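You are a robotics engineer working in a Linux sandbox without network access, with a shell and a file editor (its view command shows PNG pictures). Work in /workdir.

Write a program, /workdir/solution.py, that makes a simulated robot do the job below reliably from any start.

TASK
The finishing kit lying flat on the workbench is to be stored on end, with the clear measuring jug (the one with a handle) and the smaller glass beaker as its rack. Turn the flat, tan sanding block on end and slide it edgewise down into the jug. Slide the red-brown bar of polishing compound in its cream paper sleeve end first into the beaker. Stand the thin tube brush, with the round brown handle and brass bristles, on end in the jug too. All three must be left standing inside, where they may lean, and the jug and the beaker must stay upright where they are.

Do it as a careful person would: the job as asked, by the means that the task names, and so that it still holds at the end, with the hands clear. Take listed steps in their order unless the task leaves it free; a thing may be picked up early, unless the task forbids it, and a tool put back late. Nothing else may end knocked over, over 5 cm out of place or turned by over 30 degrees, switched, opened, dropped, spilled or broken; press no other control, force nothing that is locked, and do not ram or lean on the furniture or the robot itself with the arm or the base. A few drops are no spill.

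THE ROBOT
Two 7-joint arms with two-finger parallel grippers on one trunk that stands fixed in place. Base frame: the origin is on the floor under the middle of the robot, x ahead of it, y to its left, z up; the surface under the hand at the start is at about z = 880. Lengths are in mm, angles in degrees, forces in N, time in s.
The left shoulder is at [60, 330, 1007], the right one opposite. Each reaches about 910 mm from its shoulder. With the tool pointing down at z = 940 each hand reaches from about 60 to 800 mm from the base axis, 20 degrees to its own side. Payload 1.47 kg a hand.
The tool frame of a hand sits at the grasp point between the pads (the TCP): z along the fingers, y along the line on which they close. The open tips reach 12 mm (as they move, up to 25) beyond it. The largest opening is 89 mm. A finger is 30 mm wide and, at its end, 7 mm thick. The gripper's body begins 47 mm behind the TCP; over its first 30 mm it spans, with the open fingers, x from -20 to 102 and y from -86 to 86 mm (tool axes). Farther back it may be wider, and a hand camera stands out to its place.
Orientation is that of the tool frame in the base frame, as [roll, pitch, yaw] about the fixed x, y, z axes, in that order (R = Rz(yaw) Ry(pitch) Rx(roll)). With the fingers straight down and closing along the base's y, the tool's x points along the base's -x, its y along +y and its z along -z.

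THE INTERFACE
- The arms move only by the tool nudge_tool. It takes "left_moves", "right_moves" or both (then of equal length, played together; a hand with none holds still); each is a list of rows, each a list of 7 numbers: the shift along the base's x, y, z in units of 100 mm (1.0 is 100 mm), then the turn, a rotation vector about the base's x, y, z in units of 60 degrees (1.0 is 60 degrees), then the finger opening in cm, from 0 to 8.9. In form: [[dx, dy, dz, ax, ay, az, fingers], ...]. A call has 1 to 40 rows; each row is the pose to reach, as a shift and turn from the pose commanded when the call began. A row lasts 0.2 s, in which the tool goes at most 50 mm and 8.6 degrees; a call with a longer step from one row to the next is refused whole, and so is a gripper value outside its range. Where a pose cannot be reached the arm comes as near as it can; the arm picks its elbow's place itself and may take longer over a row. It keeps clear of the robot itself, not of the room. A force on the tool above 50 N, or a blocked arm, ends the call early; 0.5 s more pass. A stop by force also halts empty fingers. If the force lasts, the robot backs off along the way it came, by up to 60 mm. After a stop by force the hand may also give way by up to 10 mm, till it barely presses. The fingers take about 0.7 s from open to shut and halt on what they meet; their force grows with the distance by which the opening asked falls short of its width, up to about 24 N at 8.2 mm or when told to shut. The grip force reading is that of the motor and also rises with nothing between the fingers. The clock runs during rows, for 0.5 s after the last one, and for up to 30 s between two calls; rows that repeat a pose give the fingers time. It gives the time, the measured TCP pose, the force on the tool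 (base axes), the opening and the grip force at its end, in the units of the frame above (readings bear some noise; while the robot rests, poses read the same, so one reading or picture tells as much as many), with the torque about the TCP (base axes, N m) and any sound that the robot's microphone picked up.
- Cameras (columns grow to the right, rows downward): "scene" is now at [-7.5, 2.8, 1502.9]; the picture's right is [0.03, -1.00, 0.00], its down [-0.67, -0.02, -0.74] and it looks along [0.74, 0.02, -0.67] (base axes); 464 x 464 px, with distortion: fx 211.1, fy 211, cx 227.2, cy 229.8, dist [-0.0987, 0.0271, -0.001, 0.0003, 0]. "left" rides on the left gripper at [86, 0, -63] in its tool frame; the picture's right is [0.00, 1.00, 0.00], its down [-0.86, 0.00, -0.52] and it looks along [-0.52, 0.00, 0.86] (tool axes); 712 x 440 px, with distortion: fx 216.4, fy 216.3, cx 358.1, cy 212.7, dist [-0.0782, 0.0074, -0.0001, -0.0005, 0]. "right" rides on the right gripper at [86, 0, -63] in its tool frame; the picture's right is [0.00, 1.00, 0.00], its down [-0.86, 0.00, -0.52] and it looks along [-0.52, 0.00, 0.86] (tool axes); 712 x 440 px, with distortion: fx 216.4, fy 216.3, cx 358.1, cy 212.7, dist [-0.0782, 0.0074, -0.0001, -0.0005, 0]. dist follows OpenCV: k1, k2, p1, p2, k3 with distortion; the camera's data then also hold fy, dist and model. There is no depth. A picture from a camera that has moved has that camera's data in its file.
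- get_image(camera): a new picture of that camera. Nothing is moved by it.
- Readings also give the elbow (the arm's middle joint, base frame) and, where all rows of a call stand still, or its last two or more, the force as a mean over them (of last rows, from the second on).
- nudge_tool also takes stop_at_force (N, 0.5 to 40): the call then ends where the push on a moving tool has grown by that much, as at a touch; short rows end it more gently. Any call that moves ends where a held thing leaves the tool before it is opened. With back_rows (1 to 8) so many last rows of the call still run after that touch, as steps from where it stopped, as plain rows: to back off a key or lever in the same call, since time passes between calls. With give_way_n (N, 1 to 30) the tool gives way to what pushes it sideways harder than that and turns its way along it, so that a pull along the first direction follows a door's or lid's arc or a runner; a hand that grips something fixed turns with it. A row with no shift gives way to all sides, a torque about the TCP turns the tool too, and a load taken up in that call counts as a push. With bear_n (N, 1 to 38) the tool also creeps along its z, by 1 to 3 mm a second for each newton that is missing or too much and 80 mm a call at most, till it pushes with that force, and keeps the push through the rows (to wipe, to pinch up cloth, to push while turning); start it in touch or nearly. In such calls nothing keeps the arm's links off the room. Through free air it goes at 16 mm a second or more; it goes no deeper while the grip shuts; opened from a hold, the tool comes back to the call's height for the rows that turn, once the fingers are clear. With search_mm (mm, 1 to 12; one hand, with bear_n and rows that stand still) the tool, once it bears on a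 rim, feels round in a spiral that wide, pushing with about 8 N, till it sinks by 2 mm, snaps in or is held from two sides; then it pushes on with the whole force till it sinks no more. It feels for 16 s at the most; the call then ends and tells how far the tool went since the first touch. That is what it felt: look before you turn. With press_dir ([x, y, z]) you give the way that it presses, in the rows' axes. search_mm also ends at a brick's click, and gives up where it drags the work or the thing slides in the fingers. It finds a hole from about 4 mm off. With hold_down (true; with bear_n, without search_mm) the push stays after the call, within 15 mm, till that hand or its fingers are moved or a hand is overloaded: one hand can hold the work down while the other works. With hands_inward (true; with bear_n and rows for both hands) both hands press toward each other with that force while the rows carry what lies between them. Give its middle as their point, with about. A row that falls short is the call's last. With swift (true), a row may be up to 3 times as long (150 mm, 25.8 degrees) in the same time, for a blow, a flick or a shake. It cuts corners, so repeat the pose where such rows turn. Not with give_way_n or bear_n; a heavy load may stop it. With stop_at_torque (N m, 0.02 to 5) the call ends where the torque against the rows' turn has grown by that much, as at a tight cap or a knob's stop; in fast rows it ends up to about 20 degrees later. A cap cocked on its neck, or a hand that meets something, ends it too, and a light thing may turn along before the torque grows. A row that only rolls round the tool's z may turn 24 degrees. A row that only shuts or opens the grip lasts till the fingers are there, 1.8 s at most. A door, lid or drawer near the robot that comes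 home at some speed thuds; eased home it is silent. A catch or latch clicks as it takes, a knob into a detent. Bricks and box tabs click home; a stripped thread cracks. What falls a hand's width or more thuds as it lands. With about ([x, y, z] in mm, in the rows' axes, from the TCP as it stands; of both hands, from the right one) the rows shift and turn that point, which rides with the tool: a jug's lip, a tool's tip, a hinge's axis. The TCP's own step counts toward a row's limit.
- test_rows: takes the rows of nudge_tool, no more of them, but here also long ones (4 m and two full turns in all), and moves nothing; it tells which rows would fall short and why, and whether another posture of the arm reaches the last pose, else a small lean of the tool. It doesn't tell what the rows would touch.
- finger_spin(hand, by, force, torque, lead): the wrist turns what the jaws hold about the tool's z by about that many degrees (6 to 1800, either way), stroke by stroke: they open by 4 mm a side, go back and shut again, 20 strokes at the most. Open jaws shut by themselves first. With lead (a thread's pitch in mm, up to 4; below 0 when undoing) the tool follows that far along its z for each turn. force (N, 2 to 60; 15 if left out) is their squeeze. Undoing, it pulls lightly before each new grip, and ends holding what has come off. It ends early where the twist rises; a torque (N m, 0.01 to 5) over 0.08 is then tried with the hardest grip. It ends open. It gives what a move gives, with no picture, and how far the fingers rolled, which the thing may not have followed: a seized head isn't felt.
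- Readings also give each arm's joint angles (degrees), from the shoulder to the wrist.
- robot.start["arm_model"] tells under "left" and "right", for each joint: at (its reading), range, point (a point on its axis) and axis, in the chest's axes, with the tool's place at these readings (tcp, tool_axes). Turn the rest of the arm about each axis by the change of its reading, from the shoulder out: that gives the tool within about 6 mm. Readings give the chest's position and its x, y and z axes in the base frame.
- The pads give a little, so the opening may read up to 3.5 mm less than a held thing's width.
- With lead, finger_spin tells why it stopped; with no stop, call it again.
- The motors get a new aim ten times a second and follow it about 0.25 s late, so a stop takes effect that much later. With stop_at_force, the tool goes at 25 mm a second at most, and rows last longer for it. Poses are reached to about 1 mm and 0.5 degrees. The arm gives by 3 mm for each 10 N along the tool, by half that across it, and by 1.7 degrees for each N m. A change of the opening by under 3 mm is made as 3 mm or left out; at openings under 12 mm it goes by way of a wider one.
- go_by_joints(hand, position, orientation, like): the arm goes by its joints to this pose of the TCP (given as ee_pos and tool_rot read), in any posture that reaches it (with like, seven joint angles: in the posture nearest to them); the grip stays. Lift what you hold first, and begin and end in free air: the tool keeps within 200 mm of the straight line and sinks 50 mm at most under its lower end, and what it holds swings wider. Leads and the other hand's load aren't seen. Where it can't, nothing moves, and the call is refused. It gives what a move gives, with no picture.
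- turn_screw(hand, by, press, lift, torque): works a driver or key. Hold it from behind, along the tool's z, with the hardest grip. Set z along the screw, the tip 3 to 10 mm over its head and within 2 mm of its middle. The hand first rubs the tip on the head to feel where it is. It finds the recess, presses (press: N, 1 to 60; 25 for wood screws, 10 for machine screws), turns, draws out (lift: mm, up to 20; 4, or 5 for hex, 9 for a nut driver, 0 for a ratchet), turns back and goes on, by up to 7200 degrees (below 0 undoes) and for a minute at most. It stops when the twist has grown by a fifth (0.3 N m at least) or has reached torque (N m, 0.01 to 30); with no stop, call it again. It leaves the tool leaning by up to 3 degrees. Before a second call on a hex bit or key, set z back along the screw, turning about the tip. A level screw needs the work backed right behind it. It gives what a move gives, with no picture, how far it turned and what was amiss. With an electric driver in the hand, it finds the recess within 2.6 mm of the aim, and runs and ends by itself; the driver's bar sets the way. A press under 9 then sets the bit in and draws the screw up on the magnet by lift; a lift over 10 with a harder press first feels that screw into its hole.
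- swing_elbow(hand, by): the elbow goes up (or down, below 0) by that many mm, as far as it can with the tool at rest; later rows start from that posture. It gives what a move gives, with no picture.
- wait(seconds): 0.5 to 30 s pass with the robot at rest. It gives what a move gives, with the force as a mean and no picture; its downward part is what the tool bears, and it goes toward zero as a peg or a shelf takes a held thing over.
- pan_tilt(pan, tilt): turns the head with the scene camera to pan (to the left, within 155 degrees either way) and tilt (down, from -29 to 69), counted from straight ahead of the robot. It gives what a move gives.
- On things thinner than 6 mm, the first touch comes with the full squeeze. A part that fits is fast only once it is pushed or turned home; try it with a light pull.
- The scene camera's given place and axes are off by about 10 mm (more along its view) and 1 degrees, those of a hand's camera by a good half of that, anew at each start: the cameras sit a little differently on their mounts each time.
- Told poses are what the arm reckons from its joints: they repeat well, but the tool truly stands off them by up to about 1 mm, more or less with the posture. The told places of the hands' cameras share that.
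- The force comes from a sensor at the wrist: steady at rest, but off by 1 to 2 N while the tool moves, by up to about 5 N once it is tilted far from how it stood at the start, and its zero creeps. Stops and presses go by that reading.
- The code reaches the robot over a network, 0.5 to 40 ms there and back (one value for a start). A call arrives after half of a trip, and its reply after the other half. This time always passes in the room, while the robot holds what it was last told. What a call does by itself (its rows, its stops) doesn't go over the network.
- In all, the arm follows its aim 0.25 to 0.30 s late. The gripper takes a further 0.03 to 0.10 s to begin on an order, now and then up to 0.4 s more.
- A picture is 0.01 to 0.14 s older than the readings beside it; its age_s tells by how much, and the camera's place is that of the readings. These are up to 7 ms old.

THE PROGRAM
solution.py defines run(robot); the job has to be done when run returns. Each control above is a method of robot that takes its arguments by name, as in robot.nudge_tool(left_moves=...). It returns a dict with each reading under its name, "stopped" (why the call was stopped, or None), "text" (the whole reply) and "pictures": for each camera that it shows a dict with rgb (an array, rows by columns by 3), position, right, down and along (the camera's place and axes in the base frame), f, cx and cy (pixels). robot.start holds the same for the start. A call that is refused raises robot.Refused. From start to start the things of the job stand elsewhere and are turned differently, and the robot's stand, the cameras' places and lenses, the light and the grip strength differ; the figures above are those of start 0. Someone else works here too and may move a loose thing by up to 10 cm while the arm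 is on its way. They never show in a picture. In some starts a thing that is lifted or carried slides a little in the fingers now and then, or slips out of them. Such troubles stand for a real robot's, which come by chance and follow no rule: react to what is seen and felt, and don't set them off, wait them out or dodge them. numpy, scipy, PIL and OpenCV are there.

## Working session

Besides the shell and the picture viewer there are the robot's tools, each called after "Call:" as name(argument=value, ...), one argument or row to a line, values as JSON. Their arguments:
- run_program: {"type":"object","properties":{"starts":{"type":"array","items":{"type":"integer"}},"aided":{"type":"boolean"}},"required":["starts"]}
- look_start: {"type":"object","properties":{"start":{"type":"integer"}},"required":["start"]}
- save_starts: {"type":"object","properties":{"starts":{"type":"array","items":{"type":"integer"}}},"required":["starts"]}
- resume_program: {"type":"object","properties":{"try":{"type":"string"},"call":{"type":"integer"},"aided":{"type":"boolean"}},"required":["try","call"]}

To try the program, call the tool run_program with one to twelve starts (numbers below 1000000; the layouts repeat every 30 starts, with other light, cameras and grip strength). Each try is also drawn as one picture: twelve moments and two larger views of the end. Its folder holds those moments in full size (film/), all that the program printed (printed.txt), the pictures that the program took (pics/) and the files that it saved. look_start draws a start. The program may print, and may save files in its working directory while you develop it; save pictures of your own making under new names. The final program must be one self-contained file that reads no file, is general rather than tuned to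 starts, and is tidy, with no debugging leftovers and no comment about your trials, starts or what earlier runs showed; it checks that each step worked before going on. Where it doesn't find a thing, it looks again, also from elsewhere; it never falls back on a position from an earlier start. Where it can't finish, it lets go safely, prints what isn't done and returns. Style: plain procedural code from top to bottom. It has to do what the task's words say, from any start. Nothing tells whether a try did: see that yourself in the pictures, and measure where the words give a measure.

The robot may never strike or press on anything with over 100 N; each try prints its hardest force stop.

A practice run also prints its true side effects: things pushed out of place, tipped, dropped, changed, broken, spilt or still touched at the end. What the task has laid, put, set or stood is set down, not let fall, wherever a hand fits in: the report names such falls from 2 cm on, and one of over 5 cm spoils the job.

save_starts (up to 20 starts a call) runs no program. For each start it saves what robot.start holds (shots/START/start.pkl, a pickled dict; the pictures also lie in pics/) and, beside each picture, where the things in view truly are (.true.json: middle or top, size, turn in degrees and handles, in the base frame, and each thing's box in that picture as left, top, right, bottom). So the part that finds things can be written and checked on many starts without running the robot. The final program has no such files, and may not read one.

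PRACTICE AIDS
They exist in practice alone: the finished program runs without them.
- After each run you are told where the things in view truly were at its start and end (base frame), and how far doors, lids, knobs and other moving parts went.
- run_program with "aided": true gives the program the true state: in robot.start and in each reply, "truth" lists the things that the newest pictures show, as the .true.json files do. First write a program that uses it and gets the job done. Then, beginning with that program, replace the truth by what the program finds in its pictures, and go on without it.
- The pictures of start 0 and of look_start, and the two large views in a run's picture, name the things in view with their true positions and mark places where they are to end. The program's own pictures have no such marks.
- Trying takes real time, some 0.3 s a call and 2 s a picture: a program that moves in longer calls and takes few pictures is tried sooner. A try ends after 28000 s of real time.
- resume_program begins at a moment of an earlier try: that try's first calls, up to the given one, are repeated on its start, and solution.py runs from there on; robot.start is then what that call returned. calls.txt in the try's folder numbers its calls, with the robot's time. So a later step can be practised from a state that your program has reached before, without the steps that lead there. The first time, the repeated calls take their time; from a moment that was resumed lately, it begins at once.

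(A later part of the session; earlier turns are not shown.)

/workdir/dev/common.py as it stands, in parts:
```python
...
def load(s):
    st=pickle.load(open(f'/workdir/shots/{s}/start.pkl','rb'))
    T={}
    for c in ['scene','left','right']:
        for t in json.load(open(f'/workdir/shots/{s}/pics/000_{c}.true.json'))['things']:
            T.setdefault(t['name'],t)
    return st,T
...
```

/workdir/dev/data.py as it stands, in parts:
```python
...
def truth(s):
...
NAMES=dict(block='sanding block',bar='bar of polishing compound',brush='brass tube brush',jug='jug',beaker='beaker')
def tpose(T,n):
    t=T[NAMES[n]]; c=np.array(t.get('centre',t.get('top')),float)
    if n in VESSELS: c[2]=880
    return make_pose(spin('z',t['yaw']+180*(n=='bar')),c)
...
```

```bash
cd /workdir/dev && cat p2_cam.py p3_find.py
```

```text
# ---------------------------------------------------------------- cameras

def project(view, points):
    """Pixel places of base-frame points; those far outside the lens's field land off the picture."""
    local = (points - view["pose"][:3, 3]) @ view["pose"][:3, :3]
    x, y = (local[..., i] / np.maximum(local[..., 2], 1e-3) for i in (0, 1))
    k1, k2, p1, p2, k3 = view["dist"]
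    r2 = np.minimum(x * x + y * y, 9.0)
    gain = 1 + r2 * (k1 + r2 * (k2 + r2 * k3))
    column = view["f"] * (x * gain + 2 * p1 * x * y + p2 * (r2 + 2 * x * x)) + view["cx"]
    row = view["fy"] * (y * gain + p1 * (r2 + 2 * y * y) + 2 * p2 * x * y) + view["cy"]
    return np.clip(np.stack([column, row], -1), -9999, 9999).astype(np.float32)


def pixel_rays(view, pixels):
    """Viewing directions in the camera's frame."""
    lens = np.array([[view["f"], 0, view["cx"]], [0, view["fy"], view["cy"]], [0, 0, 1]])
    flat = cv2.undistortPointsIter(np.reshape(pixels, (-1, 1, 2)).astype(float), lens, np.asarray(view["dist"], float),
                                   None, None, (cv2.TERM_CRITERIA_COUNT, 20, 0))[:, 0]
    return np.c_[flat, np.ones(len(flat))].reshape(np.shape(pixels)[:-1] + (3,))


def sample(image, pixels):
    """Interpolated values of an image, 0 outside it."""
    flat = pixels.reshape(-1, 2)
    padded = np.pad(flat, ((0, -len(flat) % 1024), (0, 0))).reshape(-1, 1024, 2)
    values = cv2.remap(image, padded, None, cv2.INTER_LINEAR)
    return values.reshape((-1,) + image.shape[2:])[:len(flat)].reshape(pixels.shape[:-1] + image.shape[2:])


def hand_boxes(opening):
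    """The gripper as boxes (low corner, high corner) in the tool frame."""
    tip, side = tip_reach(opening), opening / 2
    boxes = [((-30, -53, -150), (30, 53, -47))]
    for low, high in (((-15, side, tip - 50), (15, side + 13, tip)), ((-13, 15, -95), (13, side + 40, tip - 48))):
        boxes += [(low, high), ((low[0], -high[1], low[2]), (high[0], -low[1], high[2]))]
    return np.array(boxes, float)


def open_sight(view, tools):
    """Mask of the pixels that no gripper covers; tools holds (pose, opening) pairs."""
    height, width = view["rgb"].shape[:2]
    rays = pixel_rays(view, np.dstack(np.meshgrid(np.arange(1.5, width, 4), np.arange(1.5, height, 4))))
    covered = np.zeros(rays.shape[:2], bool)
    for tool, opening in tools:
        camera = np.linalg.inv(tool) @ view["pose"]
        ways = rays @ camera[:3, :3].T + 1e-9
        for box in hand_boxes(opening) + [[-view["doubt"]], [view["doubt"]]]:
            hits = (box[:, None, None] - camera[:3, 3]) / ways
            covered |= np.maximum(hits.min(0).max(-1), 0) < hits.max(0).min(-1)
    sight = cv2.resize((~covered).astype(np.float32), (width, height))
    return cv2.erode(sight, np.ones((5, 5)), borderValue=0)


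def mount_view(view, error):
    """Put the camera where it truly sits: error holds its shift and its turn, in its own axes."""
    view["pose"] = view["told"] @ make_pose(Rotation.from_rotvec(error[3:], degrees=True).as_matrix(), error[:3])


def make_view(picture, hand, tools, error):
    view = {key: picture[key] for key in ("f", "fy", "cx", "cy", "dist")}
    axes = Rotation.from_matrix(np.transpose([picture[key] for key in ("right", "down", "along")])).as_matrix()
    view.update(hand=hand, told=make_pose(axes, picture["position"]), rgb=picture["rgb"].astype(np.float32),
                doubt=9.0 if error is None else 3.0)
    mount_view(view, np.zeros(6) if error is None else error)
    view["sight"] = open_sight(view, tools)
    return view


def level_grid(area, step, height):
    """Points of a level plane; area is (x low, x high, y low, y high), the first index runs along x."""
    x, y = np.meshgrid(np.arange(area[0], area[1], step), np.arange(area[2], area[3], step), indexing="ij")
    return np.dstack([x, y, np.full(x.shape, height)]).astype(float)


def mat_colour(views):
    """The middle colour of the bench top as one camera sees it."""
    points = level_grid((480, 800, -400, 450), 8, NOMINAL_BENCH)
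    seen = []
    for view in views:
        pixels = project(view, points)
        seen.append(sample(view["rgb"], pixels)[sample(view["sight"], pixels) > 0.9])
    return np.median(np.concatenate(seen), 0)


def add_colours(view, mat):
    """Lightness, redness and yellowness against the mat, and the mask of the bare mat."""
    red, green, blue = cv2.split(np.log((view["rgb"] + 12) / (mat + 12)).astype(np.float32))
    view["tones"] = np.dstack([(red + 2 * green + blue) / 4, red - green, green - blue])
    light, redness, yellowness = cv2.split(cv2.GaussianBlur(view["tones"], (0, 0), 1.0))
    rough = cv2.morphologyEx(light, cv2.MORPH_GRADIENT, np.ones((3, 3)))
    view["bare"] = ((light > -0.85) & (light < 0.42) & (redness < 0.075) & (redness > -0.2)
                    & (yellowness < 0.22) & (rough < 0.16) & (view["sight"] > 0.9)).astype(np.float32)


def mat_matches(views, bench, search):
    """Pixel pairs that show the same patch of the mat in two views."""
    step, half = 2.0, 17
    points = level_grid(WORK_AREA, step, bench)
    layers = []
    for view in views:
        pixels = project(view, points)
        bare = (sample(cv2.erode(view["bare"], np.ones((3, 3))), pixels) > 0.9).astype(np.float32)
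        light = sample(view["tones"], pixels)[..., 0] * bare
        fine, broad = (cv2.GaussianBlur(light, (0, 0), s) / (cv2.GaussianBlur(bare, (0, 0), s) + 1e-3) for s in (1.2, 5))
        layers.append((np.clip(fine - broad, -0.06, 0.06) * bare, cv2.blur(bare, (2 * half + 1,) * 2) > 0.85))
    span, found = half + search, []
    for a, b in itertools.combinations(range(len(views)), 2):
        for i, j in itertools.product(range(span, points.shape[0] - span, 24), range(span, points.shape[1] - span, 24)):
            if not (layers[a][1][i, j] and layers[b][1][i, j]):
                continue
            fit = cv2.matchTemplate(layers[b][0][i - span:i + span + 1, j - span:j + span + 1],
                                    layers[a][0][i - half:i + half + 1, j - half:j + half + 1], cv2.TM_CCOEFF_NORMED)
            u, v = np.unravel_index(fit.argmax(), fit.shape)
            if fit[u, v] > 0.55 and 0 < u < 2 * search and 0 < v < 2 * search:
                peak = [k + (c[2] - c[0]) / (2 * (2 * c[1] - c[0] - c[2]) + 1e-9)
                        for k, c in ((u, fit[u - 1:u + 2, v]), (v, fit[u, v - 1:v + 2]))]
                found.append([a, b, *points[i, j], *(points[i, j] + np.r_[(np.array(peak) - search) * step, 0])])
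    found = np.reshape(found, (-1, 8))
    index, places = found[:, :2].astype(int), found[:, 2:].reshape(-1, 2, 3)
    poses = np.array([view["pose"] for view in views])[index]
    return index, np.einsum("nki,nkij->nkj", places - poses[..., :3, 3], poses[..., :3, :3])


def calibrate(views):
    """Find both hand cameras' mounting errors and the bench's height so that the mat lines up in all views."""
    guess, spread = np.zeros(13), np.array([4, 4, 4, 0.6, 0.6, 0.6] * 2 + [3.0])

    def mounted(values):
        for view in views:
            mount_view(view, values[:12].reshape(2, 6)[HANDS.index(view["hand"])])
        return np.array([view["pose"] for view in views])

    def mismatch(values):
        poses = mounted(values)[index]
        ways = np.einsum("nkij,nkj->nki", poses[..., :3, :3], rays)
        hits = poses[..., :2, 3] + ways[..., :2] * (NOMINAL_BENCH + values[12] - poses[..., 2:3, 3]) / ways[..., 2:]
        return np.r_[(hits[:, 0] - hits[:, 1]).ravel(), values / spread]

    for search in (12, 3):
        index, rays = mat_matches(views, NOMINAL_BENCH + guess[12], search)
        guess = least_squares(mismatch, guess, loss="cauchy", f_scale=search / 4, x_scale=spread).x
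        mounted(guess)
    print("calibration", len(index), np.median(np.abs(mismatch(guess))).round(2), guess.round(1))  # DEV
    return dict(zip(HANDS, guess[:12].reshape(2, 6))), NOMINAL_BENCH + guess[12]


# ---------------------------------------------------------------- finding things

def line_directions(image):
    """The doubled angle of the local line direction as a vector, of length 1 on a clear line."""
    dx, dy = (cv2.Sobel(cv2.GaussianBlur(image, (0, 0), 0.7), cv2.CV_32F, *order) / 8 for order in ((0, 1), (1, 0)))
    xx, yy, xy = (cv2.GaussianBlur(product, (0, 0), 1.3) for product in (dx * dx, dy * dy, dx * dy))
    return np.dstack([xx - yy, 2 * xy]) / (xx + yy + 1e-4)[..., None]


def best_peaks(score, count, apart):
    peaks = np.argwhere(score == ndimage.maximum_filter(score, apart))
    return peaks[np.argsort(-score[tuple(peaks.T)])[:count]]


def outline(name, pose, view):
    """Points and directions along the lines of a thing that a view should show, in the thing's frame."""
    if name in VESSELS:
        vessel, around = VESSELS[name], np.radians(np.arange(0, 361, 5))
        radius = vessel["rim"] + vessel["spout"] * np.maximum(0, 1 - np.abs(around - np.pi) / 0.7) ** 1.6
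        ring = np.c_[radius * np.cos(around), radius * np.sin(around), np.full(len(around), vessel["height"])]
        return (ring[1:] + ring[:-1]) / 2, np.diff(ring, axis=0)
    eye, lines = (np.linalg.inv(pose) @ view["pose"])[:3, 3], []
    if KIT[name]["round"]:
        across = np.array([0, -eye[2], eye[1]]) / np.hypot(eye[1], eye[2])
        for low, high, _ in KIT[name]["parts"]:
            corners = [np.array([x, 0, 0]) + across * high[1] * side
                       for x, side in ((low[0], 1), (high[0], 1), (high[0], -1), (low[0], -1))]
            lines += list(zip(corners, corners[1:] + corners[:1]))
    else:
        half = np.array(KIT[name]["size"]) / 2
        for axis, signs in itertools.product(range(3), itertools.product((-1, 1), repeat=2)):
            middle = np.insert(signs, axis, 0) * half
            if np.any(np.sign(middle) * eye > half):
                lines.append((middle - np.eye(3)[axis] * half, middle + np.eye(3)[axis] * half))
    points, ways = [], []
    for start, end in lines:
        count = max(5, int(np.linalg.norm(end - start) / 9))
        points += [start + (end - start) * share for share in (np.arange(count) + 1) / (count + 1)]
        ways += [(end - start) / np.linalg.norm(end - start)] * count
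    return np.array(points), np.array(ways)


def outline_scores(name, poses, views, blur=1.0):
    """How well the pictures show a thing at each of some nearby poses (0 to 1), and in how many views' worth."""
    total, seen = np.zeros(len(poses)), 1e-6
    for view in views:
        points, ways = outline(name, poses[0], view)
        first = carry_points(poses[0], points)
        pixels = project(view, first)
        shown = sample(view["sight"], pixels) > 0.9
        if shown.mean() < 0.2:
            continue
        along = (project(view, first + ways @ poses[0, :3, :3].T * 0.2) - pixels)[shown]
        along /= np.linalg.norm(along, axis=1, keepdims=True) + 1e-6
        normal = along[:, ::-1] * np.float32([1, -1])
        pixels = project(view, carry_points(poses, points[shown]))
        image = cv2.GaussianBlur(view["tones"], (0, 0), 0.7 * blur)
        if name in VESSELS:
            one, middle, other = (sample(image[..., 0], pixels + normal * side * (1.2 + blur)) for side in (-1, 0, 1))
            contrast = 4 * np.maximum(0, np.abs(middle - (one + other) / 2) - 0.25 * np.abs(one - other))
        else:
            changes = [sample(image, pixels + way * 1.3 * blur) - sample(image, pixels - way * 1.3 * blur)
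                       for way in (normal, along)]
            crosswise, lengthwise = np.sqrt(np.square(changes) @ TONE_WEIGHTS ** 2)
            contrast = np.maximum(0, crosswise - 1.5 * lengthwise)
        total += np.sum(contrast / (contrast + 0.3), 1) / len(points)
        seen += shown.mean()
    return total / seen, seen


def fit_outline(name, pose, views, frame, span):
    """Slide a thing in the x-y plane of a frame and turn it about that frame's z till it fits the pictures.

    span is the search's reach: mm along x, mm along y, degrees. Returns the pose and its score.
    """
    steps = np.array(sorted(itertools.product(np.linspace(-1, 1, 7), repeat=3), key=np.linalg.norm))
    for shrink, blur in ((1.0, 1.8), (0.4, 1.0), (0.15, 1.0)):
        moves = steps * span * shrink
        changes = frame @ make_pose(spin("z", moves[:, 2]), moves * [1, 1, 0]) @ np.linalg.inv(frame)
        scores, seen = outline_scores(name, changes @ pose, views, blur)
        best = np.argmax(scores - 0.002 * np.linalg.norm(steps, axis=1))
        pose, frame = changes[best] @ pose, changes[best] @ frame
    return pose, scores[best] * min(1.0, seen / 0.4)


def fit_on_bench(name, pose, views, span):
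    return fit_outline(name, pose, views, make_pose(place=pose[:3, 3]), np.array(span, float))


def find_vessel(name, views, bench, area=WORK_AREA):
    """Look for the rim as a ring at its own height, where only a real rim lines up in all views."""
    vessel, step = VESSELS[name], 1.5
    points = level_grid(area, step, bench + vessel["height"])
    field, seen = 0, 0
    for view in views:
        pixels = project(view, points)
        sight = cv2.erode(sample(view["sight"], pixels), np.ones((5, 5)))
        field, seen = field + line_directions(sample(view["tones"][..., 0], pixels)) * sight[..., None], seen + sight
    x, y = np.mgrid[-45:46, -45:46] * step
    ring, doubled = np.exp(-(np.hypot(x, y) - vessel["rim"]) ** 2 / 4), 2 * np.arctan2(y, x)
    ring /= ring.sum()
    score = sum(cv2.filter2D(field[..., k], -1, ring * wave(doubled)) for k, wave in enumerate((np.cos, np.sin)))
    score /= cv2.filter2D(seen, -1, ring) + 0.15 * len(views)
    fits = []
    for i, j in best_peaks(score, 3, 21):
        poses = make_pose(spin("z", np.arange(0, 360, 15)), points[i, j] - UP * vessel["height"])
        start = max(poses, key=lambda pose: outline_scores(name, pose[None], views)[0][0])
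        pose, fit = fit_on_bench(name, start, views, (4, 4, 12))
        fits.append((pose, min(fit, score[i, j])))
    print(name, [round(float(f[1]), 2) for f in fits])  # DEV
    return max(fits, key=lambda fit: fit[1])


def resting_turns(name):
    """The ways in which a thing can rest on the bench, lying flat first."""
    if KIT[name]["round"]:
        return [np.eye(3)]
    return [np.eye(3), spin("x", 90), spin("x", 180), spin("y", 90), spin("y", -90)]


def top_height(name, turn):
    return np.abs(turn[2]) @ KIT[name]["size"]


def top_look(name, turn, step):
    """The tones of a resting thing seen from straight above, and the mask of it with some mat around it."""
    flat = level_grid((-100, 101, -100, 101), step, 0)
    tones, heights = np.zeros(flat.shape, np.float32), np.full(flat.shape[:2], -np.inf)
    for low, high, tone in KIT[name]["parts"]:
        local = flat @ turn
        spread = np.abs(turn[2]) > 0.5
        inside = np.all(((local >= low) & (local <= high)) | spread, -1)
        top = max(turn[2] @ low, turn[2] @ high)
        tones[inside & (top > heights)] = tone
        heights[inside] = np.maximum(heights[inside], top)
    near = ndimage.distance_transform_edt(np.isinf(heights)) * step < 11
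    return cv2.GaussianBlur(tones * TONE_WEIGHTS, (0, 0), 0.8), near.astype(np.float32)


def top_picture(views, points):
    """A level plane's tones from all views: the more mat-like views win, so the things' sides drop out."""
    layers = []
    for view in views:
        pixels = project(view, points)
        tones = np.clip(sample(view["tones"], pixels), (-0.6, -0.03, -0.05), (0.6, 0.28, 0.35)) * TONE_WEIGHTS
        layers.append(np.where(sample(view["sight"], pixels)[..., None] > 0.9, tones, np.nan))
    strength = np.linalg.norm(layers, axis=-1, keepdims=True)
    rank = np.sum(~np.isnan(strength), 0, keepdims=True) // 4
    chosen = np.take_along_axis(np.argsort(strength, 0), rank, 0)
    return np.nan_to_num(np.take_along_axis(np.float32(layers), chosen, 0)[0])


def find_thing(name, views, bench, turn, area=WORK_AREA):
    """Look for a kit thing that rests in the given way, by its colours and then by its outline."""
    step, headings = 2.5, np.arange(0, 360, 7.5)
    points = level_grid(area, step, bench + top_height(name, turn) * (0.5 if KIT[name]["round"] else 1))
    look, near = top_look(name, turn, step)
    telling = look[near > 0].std(0) / look[near > 0].std(0).max()
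    picture = top_picture(views, points) * telling
    planes = cv2.split(picture)
    power = np.sum(picture ** 2, -1)
    scores = []
    for heading in headings:
        look, near = top_look(name, spin("z", heading) @ turn, step)
        look = (look - look[near > 0].mean(0)) * near[..., None] * telling
        match = sum(cv2.filter2D(plane, -1, look[..., k]) for k, plane in enumerate(planes))
        means = sum(cv2.filter2D(plane, -1, near) ** 2 for plane in planes) / near.sum()
        scores.append(2 * match / (cv2.filter2D(power, -1, near) - means + np.sum(look ** 2)))
    scores, fits = np.array(scores), []
    for i, j in best_peaks(scores.max(0), 3, 15):
        start = make_pose(spin("z", headings[scores[:, i, j].argmax()]) @ turn,
                          np.r_[points[i, j, :2], bench + top_height(name, turn) / 2])
        pose, fit = fit_on_bench(name, start, views, (6, 6, 6))
        fits.append((pose, float(scores[:, i, j].max()), fit))
    print(name, [np.round(f[1:], 2).tolist() for f in fits])  # DEV
    pose, colours, fit = max(fits, key=lambda found: found[1] + found[2])
    return pose, np.sqrt(max(colours, 0) * fit)


def map_bench(views, bench):
    """The bench's front edge, and how high things may stand over each cell of it.

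    A place is clear from the lowest height on at which bare mat is seen through it.
    """
    ground = level_grid(MAP_AREA, MAP_STEP, bench)
    heights, closed = np.zeros(ground.shape[:2]), np.ones(ground.shape[:2], bool)
    bare = [cv2.morphologyEx(view["bare"], cv2.MORPH_OPEN, np.ones((3, 3))) for view in views]
    front = None
    for height in np.arange(0, MAP_TOP, MAP_STEP):
        votes = seen = 0
        for view, mask in zip(views, bare):
            pixels = project(view, ground + UP * height)
            votes, seen = votes + sample(mask, pixels), seen + sample(view["sight"], pixels)
        closed &= votes < np.clip(0.3 * seen, 0.9, 2.5)
        heights[closed] = height + MAP_STEP
        if front is None:
            front = ground[np.argmax(np.mean(~closed, 1) > 0.4), 0, 0]
    heights[ground[..., 0] < front + 2 * MAP_STEP] = 0
    return front, heights
```

```bash
cd /workdir/dev && cat t_collect.py data.py common.py rob.py; ls; ls ../runs
```

```text
def run(robot):
    import pickle
    r=robot.start; log=[]
    arms={h:read_arm(r,h) for h in HANDS}
    def keep(h,pic): log.append(dict(cam=h,pic=pic,r={k:v for k,v in r.items() if k not in('pictures','truth','text')}))
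    for h in HANDS: keep(h,r['pictures'][h])
    for k,(x,y,z,yaw,tilt) in enumerate([(450,250,1190,-90,0),(520,190,1170,-75,31),(430,140,1170,0,31),(620,140,1170,0,31),(620,340,1170,0,31),(430,360,1170,35,31)]):
        P={'left':tool_pose((x,y,z),yaw,tilt),'right':tool_pose((x,-y,z),-yaw,tilt)}
        if k==0:
            for h in HANDS:
                q,room=solve_joints(arms[h],P[h][None])
                r=robot.go_by_joints(hand=h,position=list(P[h][:3,3]),orientation=list(Rotation.from_matrix(P[h][:3,:3]).as_euler('xyz',degrees=True)),like=list(q[0]))
                d=np.abs(q[0]-r[h+'_joint angles']).max()
                if d>2: print(h,'posture off',d)
        else:
            mv={}
            for h in HANDS:
                T=make_pose(Rotation.from_euler('xyz',r[h+'_tool_rot'],degrees=True).as_matrix(),r[h+'_ee_pos'])
                mv[h]=np.r_[(P[h][:3,3]-T[:3,3])/100,turn_between(T,P[h])/60]
            n=int(max(max(np.linalg.norm(m[:3])/.45,np.linalg.norm(m[3:])*60/8) for m in mv.values()))+1
            r=robot.nudge_tool(**{h+'_moves':[list(m*i/n)+[8.9] for i in range(1,n+1)] for h,m in mv.items()})
        for h in HANDS: keep(h,robot.get_image(camera=h)['pictures'][h])
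    pickle.dump((log,{k:v for k,v in robot.start.items() if k not in('pictures','truth')}),open('log.pkl','wb'))
import sys,pickle,glob,importlib,time
sys.path.insert(0,'/workdir/dev')
import common
src=''.join(open(f).read() for f in sorted(glob.glob('/workdir/dev/p[0-9]_*.py')))
open('/workdir/dev/built.py','w').write(src)
from built import *
np.set_printoptions(precision=1,suppress=True,linewidth=200)
SS=[1,2,7,8,9,11,12,13,16,17,18,28]
def rtool(r,h): return make_pose(Rotation.from_euler('xyz',r[h+'_tool_rot'],degrees=True).as_matrix(),r[h+'_ee_pos'])
def views_of(s):
    log,st=pickle.load(open(f'/workdir/runs/005_start{s}/log.pkl','rb'))
    return [make_view(e['pic'],e['cam'],[(rtool(e['r'],h),e['r'][h+'_opening']) for h in HANDS],None) for e in log],st
def truth(s):
    T=common.load(s%30)[1]
    if s%30<10:
        for k,v in common.load(s%30+30)[1].items(): T.setdefault(k,v)
    if 'beaker' not in T:
        t=T['lab beaker']; T['beaker']=dict(top=list(np.array(t['centre'])+spin('z',t['yaw'])[:,0]*2),yaw=t['yaw'])
    if 'jug' not in T:
        t=T['measuring jug']; T['jug']=dict(top=list(np.array(t['centre'])-spin('z',t['yaw'])[:,0]*14.5),yaw=t['yaw'])
    return T
def show(ims,cols,name='a'):
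    ims=[np.clip(i,0,255).astype(np.uint8) for i in ims]; ims=[np.dstack([i]*3) if i.ndim==2 else i for i in ims]
    ims+=[ims[0]*0]*(-len(ims)%cols)
    cv2.imwrite(f'/workdir/dev/v/{name}.png',np.vstack([np.hstack(ims[i:i+cols]) for i in range(0,len(ims),cols)])[:,:,::-1])
def prep(s,keep=None):
    V,st=views_of(s)
    if keep is not None: V=[V[i] for i in keep]
    for h in HANDS:
        m=mat_colour([v for v in V if v['hand']==h])
        for v in V:
            if v['hand']==h: add_colours(v,m)
    return V,st
def calprep(s,keep=None):
    V,st=prep(s,keep); err,b=pickle.load(open(f'/workdir/dev/v/cal{s}.pkl','rb'))
    for v in V: mount_view(v,err[v['hand']])
    return V,st,b
NAMES=dict(block='sanding block',bar='bar of polishing compound',brush='brass tube brush',jug='jug',beaker='beaker')
def tpose(T,n):
    t=T[NAMES[n]]; c=np.array(t.get('centre',t.get('top')),float)
    if n in VESSELS: c[2]=880
    return make_pose(spin('z',t['yaw']+180*(n=='bar')),c)
def perr(P,Q,n):
    a=np.degrees(np.arctan2(P[1,0],P[0,0])-np.arctan2(Q[1,0],Q[0,0])); m=180 if n=='block' else 360
    return np.r_[(P-Q)[:2,3],(a+m/2)%m-m/2]
import pickle, json, glob, numpy as np, cv2
def load(s):
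    st=pickle.load(open(f'/workdir/shots/{s}/start.pkl','rb'))
    T={}
    for c in ['scene','left','right']:
        for t in json.load(open(f'/workdir/shots/{s}/pics/000_{c}.true.json'))['things']:
            T.setdefault(t['name'],t)
    return st,T
from scipy.spatial.transform import Rotation as Ro
def proj(p,X):
    d=X-p['position']; x=d@p['right']; y=d@p['down']; z=d@p['along']
    z=np.maximum(z,1e-3); x=x/z;y=y/z; k1,k2,p1,p2,k3=p['dist']; r2=np.minimum(x*x+y*y,9)
    g=1+k1*r2+k2*r2**2+k3*r2**3
    return np.stack([p['f']*(x*g+2*p1*x*y+p2*(r2+2*x*x))+p['cx'],p['fy']*(y*g+p1*(r2+2*y*y)+2*p2*x*y)+p['cy']],-1)
def rpose(r,h):
    return np.array(r[h+'_ee_pos'],float), Ro.from_euler('xyz',r[h+'_tool_rot'],degrees=True).as_matrix()
import numpy as np, pickle, time
from scipy.spatial.transform import Rotation as Ro
def pose(r,h):
    return np.array(r[h+'_ee_pos'],float), Ro.from_euler('xyz',r[h+'_tool_rot'],degrees=True).as_matrix()
def frame(yaw,tilt):
    return (Ro.from_euler('z',yaw,degrees=True)*Ro.from_euler('y',-tilt,degrees=True)*Ro.from_euler('x',180,degrees=True)).as_matrix()
def rows(r,h,p,R,op,n):
    p0,R0=pose(r,h); w=Ro.from_matrix(R@R0.T).as_rotvec(degrees=True)
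    return [list((p-p0)/100*k/n)+list(w/60*k/n)+[op/10] for k in range(1,n+1)]
def need(r,h,p,R):
    p0,R0=pose(r,h); w=Ro.from_matrix(R@R0.T).as_rotvec(degrees=True)
    return int(max(np.linalg.norm(p-p0)/45,np.linalg.norm(w)/8))+1
class D:
    def __init__(s,robot): s.robot=robot; s.r=robot.start; s.log=[]; s.verbose=True
    def go(s,**k):
        r=s.r
        n=max(need(r,h,np.array(v[0],float),v[1]) for h,v in k.items())
        s.r=r=s.robot.nudge_tool(**{h+'_moves':rows(r,h,np.array(v[0],float),v[1],v[2],n) for h,v in k.items()})
        if s.verbose:
            for h,v in k.items(): print(r['time_s'],r['stopped'],h,v[0],r[h+'_ee_pos'],r[h+'_tool_rot'],r[h+'_joint angles'])
    def pic(s,c):
        x=s.robot.get_image(camera=c); s.log.append(dict(cam=c,pic=x['pictures'][c],truth=x.get('truth'),r={k:v for k,v in s.r.items() if k not in('pictures','truth')}))
    def save(s): pickle.dump(s.log,open('log.pkl','wb'))
    def survey(s):
        for h in('left','right'): s.log.append(dict(cam=h,pic=s.r['pictures'][h],truth=s.r.get('truth'),r={k:v for k,v in s.r.items() if k not in('pictures','truth')}))
        for x,y,z,yaw,tilt in[(450,250,1190,90,0),(520,190,1170,75,31),(430,140,1170,0,31),(620,140,1170,0,31),(620,340,1170,0,31),(430,360,1170,-35,31)]:
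            s.go(left=([x,y,z],frame(-yaw,tilt),89),right=([x,-y,z],frame(yaw,tilt),89))
            s.pic('left');s.pic('right')
__pycache__
built.py
common.py
data.py
mont.py
p0_head.py
p1_geom.py
p2_cam.py
p3_find.py
rob.py
t_collect.py
v
003_start24
004_start0
005_start1
005_start11
005_start12
005_start13
005_start16
005_start17
005_start18
005_start2
005_start28
005_start7
005_start8
005_start9
```

View /workdir/start0/pics/000_scene.png

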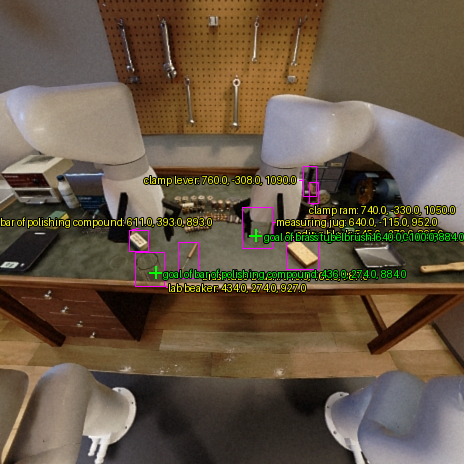

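```bash
cd /workdir/dev && python -c "
from data import *
for s in range(30):
    T=truth(s); o=[]
    for n in NAMES:
        try:
            P=tpose(T,n); o.append('%s %4d %4d %4d'%(n[:3],P[0,3],P[1,3],np.degrees(np.arctan2(P[1,0],P[0,0]))))
        except KeyError: o.append(n[:3]+' none          ')
    print('%2d'%s,' | '.join(o))
print(list(truth(0)))
st=common.load(0)[0]
print(st['arm_model']['left'])
print([k for k in st])
"; ls ../runs/005_start1 ../runs/005_start1/film
```

```text
 0 blo  545 -270   29 | bar  611  393 -131 | bru  513  165  165 | jug  640 -100  -89 | bea  436  274   -9
 1 blo  563 -231  -81 | bar  549  335 -118 | bru  558  -15  106 | jug  712 -210  -65 | bea  733  249  -56
 2 blo  670 -280  154 | bar  550  442  -82 | bru  641  152 -112 | jug  690 -100  -89 | bea  643  321  147
 3 blo  500 -310   92 | bar  497   18   42 | bru  628   70  -94 | jug  690 -150  -89 | bea  639  307  -53
 4 blo  503 -224   19 | bar  446   51  -19 | bru  472 -106  175 | jug  640 -200  -89 | bea  568  108  179
 5 blo  525  -81   86 | bar  600  432 -120 | bru  584   16    9 | jug  690 -100  -89 | bea  688  310  -96
 6 blo  543    4  -87 | bar  543  214  -87 | bru  686   38   19 | jug  690 -100  -89 | bea  674  302 -112
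 7 blo  575  121   99 | bar  555  490 -136 | bru  659  189   76 | jug  637  -85  103 | bea  558  321 -142
 8 blo  571 -371 -148 | bar  592  318  121 | bru  530   12  -24 | jug  645 -197  -12 | bea  664  187 -112
 9 blo  675 -332  136 | bar  502  280  -78 | bru  594   21 -178 | jug  677 -122  -85 | bea  663  247  148
10 blo  459  -45  -59 | bar  445  301  -49 | bru  495   47    5 | jug  640 -150  -89 | bea  622  252  112
11 blo  480 -149   17 | bar  510  402   75 | bru  615  146 -109 | jug  648 -304  -97 | bea  464   75  -19
12 blo  513 -311 -135 | bar  508   -4 -177 | bru  561   95 -180 | jug  674 -193  -89 | bea  552  158   92
13 blo  598  -26   -3 | bar  538  332 -131 | bru  617  158   91 | jug  562 -187  -12 | bea  501   88   22
14 blo  530 -287   15 | bar  491  116   81 | bru  632  125  -82 | jug  690 -100  -89 | bea  697  288   19
15 blo  466 -153  124 | bar  461  393   43 | bru  625  117   85 | jug  640 -150  -89 | bea  600  298   92
16 blo  567 -141  115 | bar  545  225  148 | bru  561  115  153 | jug  730 -186   98 | bea  721  119   -4
17 blo  580 -292  150 | bar  654  208   86 | bru  585   69  154 | jug  740 -150  -89 | bea  740  200  -89
18 blo  496 -350   53 | bar  641  359   59 | bru  593  -23   53 | jug  674 -324   80 | bea  637  131   36
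19 blo  519 -227  -65 | bar  526  405 -123 | bru  662   20  -59 | jug  679 -223    1 | bea  661  195   -1
20 blo  475  -59  -92 | bar  569  142  -64 | bru  489  133  -96 | jug  656 -190  -88 | bea  667  242  -77
21 blo  561 -109  -37 | bar  579  116   95 | bru  696  108  -73 | jug  740 -150  -89 | bea  705  297  109
22 blo  566 -159 -100 | bar  566   68  -37 | bru  461  134   86 | jug  690 -100  -89 | bea  672  275  169
23 blo  500 -298 -139 | bar  562  394  -87 | bru  538   92 -164 | jug  681 -108  -89 | bea  652  188 -163
24 blo  522 -272  -83 | bar  454  362  -46 | bru  466   -6  152 | jug  640 -200  -89 | bea  645  250  121
25 blo  549 -183  -87 | bar  676  356 -137 | bru  558   23   78 | jug  690 -216   10 | bea  495  212 -173
26 blo  602 -240   49 | bar  678  114  112 | bru  614  -12  163 | jug  740 -200  -89 | bea  695  256  -25
27 blo  598 -268 -158 | bar  586  146  124 | bru  486  193  -80 | jug  690 -100  -89 | bea  604  283   36
28 blo  491 -351  152 | bar  450  319  -91 | bru  499   12 -163 | jug  514 -190   23 | bea  609  232  -78
29 blo  488  -98  -25 | bar  418  380  -84 | bru  501   13 -156 | jug  640 -150  -89 | bea  609  240   80
['sanding block', 'jug', 'bar of polishing compound', 'beaker', 'brass tube brush', 'lab beaker', 'bristles of the tube brush', 'measuring jug', 'clamp lever', 'clamp ram', 'threaded pipe nipple']
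{'at': [73.12, -32.49, -28.66, 105.21, -15.34, 103.49, -135.32], 'range': [[-175.0, 175.0], [-116.0, 118.0], [-175.0, 175.0], [-3.0, 181.0], [-175.0, 175.0], [-95.0, 178.0], [-175.0, 175.0]], 'point': [[60.0, 330.0, 0.0], [60.0, 330.0, 0.0], [14.3, 480.6, 247.1], [49.7, 450.7, 271.9], [288.5, 243.4, 424.5], [288.5, 243.4, 424.5], [342.5, 189.9, 327.5]], 'axis': [[0.0, 0.0, -1.0], [0.9569, 0.2904, 0.0], [0.156, -0.514, -0.8435], [0.7221, 0.642, -0.2577], [-0.6912, 0.6839, -0.2335], [0.7034, 0.7108, -0.0004], [0.0001, 0.0005, 1.0]], 'slides': [False, False, False, False, False, False, False], 'tcp': [342.5, 189.8, 177.7], 'tool_axes': [[-1.0, 0.0003, 0.0001], [0.0003, 1.0, -0.0005], [-0.0001, -0.0005, -1.0]]}
['stopped', 'text', 'time_s', 'left_ee_pos', 'left_tool_rot', 'left_contact_force', 'left_ft_torque', 'left_opening', 'left_grasp_force', 'left_joint angles', 'left_elbow', 'right_ee_pos', 'right_tool_rot', 'right_contact_force', 'right_ft_torque', 'right_opening', 'right_grasp_force', 'right_joint angles', 'right_elbow', 'chest position', 'chest axes', 'head pan, tilt', 'pictures', 'arm_model']
../runs/005_start1:
calls.txt
film
film.png
log.pkl
pics
printed.txt
solution.py

../runs/005_start1/film:
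00_0s.png
01_0s.png
02_6s.png
03_6s.png
04_6s.png
05_6s.png
06_11s.png
07_11s.png
08_11s.png
09_11s.png
10_16s.png
11_16s.png
```

```bash
cd /workdir/runs && ls -ld --time-style=full-iso 005_*/log.pkl 005_*/solution.py | awk '{print $7,$9}' | sort | head -30; cat 005_start1/calls.txt | cut -c1-150
python - <<'EOF'
import json
t=json.load(open('/workdir/shots/0/pics/000_scene.true.json'))
for x in t['things']: print({k:v for k,v in x.items() if k!='box'})
EOF
```

```text
03:34:06.017859033 005_start16/solution.py
03:34:09.646512775 005_start1/solution.py
03:34:09.724537830 005_start12/solution.py
03:34:09.925575042 005_start8/solution.py
03:34:28.044778602 005_start2/solution.py
03:34:30.004455895 005_start16/log.pkl
03:34:33.092535580 005_start17/solution.py
03:34:33.094158229 005_start11/solution.py
03:34:33.203009748 005_start13/solution.py
03:34:34.020456019 005_start12/log.pkl
03:34:34.184456024 005_start1/log.pkl
03:34:36.912456108 005_start8/log.pkl
03:34:49.372333615 005_start9/solution.py
03:34:51.900456572 005_start2/log.pkl
03:34:55.942655422 005_start7/solution.py
03:34:56.021157057 005_start28/solution.py
03:34:56.141411707 005_start18/solution.py
03:34:57.716456751 005_start13/log.pkl
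03:34:58.168456765 005_start17/log.pkl
03:34:58.292456769 005_start11/log.pkl
03:35:14.048457256 005_start9/log.pkl
03:35:17.884457375 005_start28/log.pkl
03:35:18.252457386 005_start18/log.pkl
03:35:19.968457439 005_start7/log.pkl
1 2.0 s go_by_joints
2 4.0 s go_by_joints
3 4.0 s get_image
4 4.0 s get_image
5 5.6 s nudge_tool
6 5.7 s get_image
7 5.7 s get_image
8 8.3 s nudge_tool
9 8.3 s get_image
10 8.4 s get_image
11 10.7 s nudge_tool
12 10.7 s get_image
13 10.8 s get_image
14 13.1 s nudge_tool
15 13.2 s get_image
16 13.2 s get_image
17 15.5 s nudge_tool
18 15.6 s get_image
19 15.6 s get_image
{'name': 'sanding block', 'centre': [545.0, -270.0, 895.0], 'size': [110.0, 62.0, 30.0], 'yaw': 30.0, 'tilt': 0, 'foot_top_z': [880.0, 910.0]}
{'name': 'jug', 'top': [640.0, -100.0, 884.0], 'size': [72.0, 72.0], 'yaw': -90.0}
{'name': 'bar of polishing compound', 'centre': [611.0, 393.0, 893.0], 'size': [120.0, 36.0, 26.0], 'yaw': 49.0, 'tilt': 0, 'foot_top_z': [880.0, 906.0]}
{'name': 'beaker', 'top': [436.0, 274.0, 884.0], 'size': [47.0, 47.0], 'yaw': -9.0}
{'name': 'brass tube brush', 'centre': [513.0, 165.0, 887.0], 'size': [177.0, 14.0, 14.0], 'yaw': 165.0, 'tilt': 0, 'foot_top_z': [880.0, 894.0], 'handles': [[562.0, 151.0, 887.0]]}
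{'name': 'lab beaker', 'centre': [434.0, 274.0, 927.0], 'size': [75.0, 71.0, 95.0], 'yaw': -9.0, 'tilt': 0, 'foot_top_z': [880.0, 975.0]}
{'name': 'bristles of the tube brush', 'centre': [449.0, 180.0, 889.0], 'moves': 'slides', 'axis': [0.19, 0.68, -0.71], 'now': -0.0, 'shut_open': [0.0, 3.0]}
{'name': 'bristles of the tube brush', 'centre': [450.0, 184.0, 889.0], 'moves': 'slides', 'axis': [-0.19, -0.68, -0.71], 'now': -0.0, 'shut_open': [0.0, 3.0]}
{'name': 'bristles of the tube brush', 'centre': [449.0, 180.0, 885.0], 'moves': 'slides', 'axis': [0.19, 0.68, 0.71], 'now': -0.0, 'shut_open': [0.0, 3.0]}
{'name': 'measuring jug', 'centre': [640.0, -115.0, 952.0], 'size': [173.0, 120.0, 145.0], 'yaw': -90.0, 'tilt': 0, 'foot_top_z': [880.0, 1025.0], 'handles': [[640.0, -195.0, 960.0]]}
{'name': 'clamp lever', 'centre': [760.0, -308.0, 1090.0], 'handles': [[760.0, -307.0, 1125.0]], 'moves': 'turns', 'axis': [0.0, -1.0, 0.0], 'pivot': [760.0, -310.0, 1035.0], 'now': 0.0, 'shut_open': [0.0, 90.0]}
{'name': 'clamp ram', 'centre': [740.0, -330.0, 1050.0], 'moves': 'slides', 'axis': [0.0, 0.0, -1.0], 'now': 0.0, 'shut_open': [0.0, 32.0]}
```

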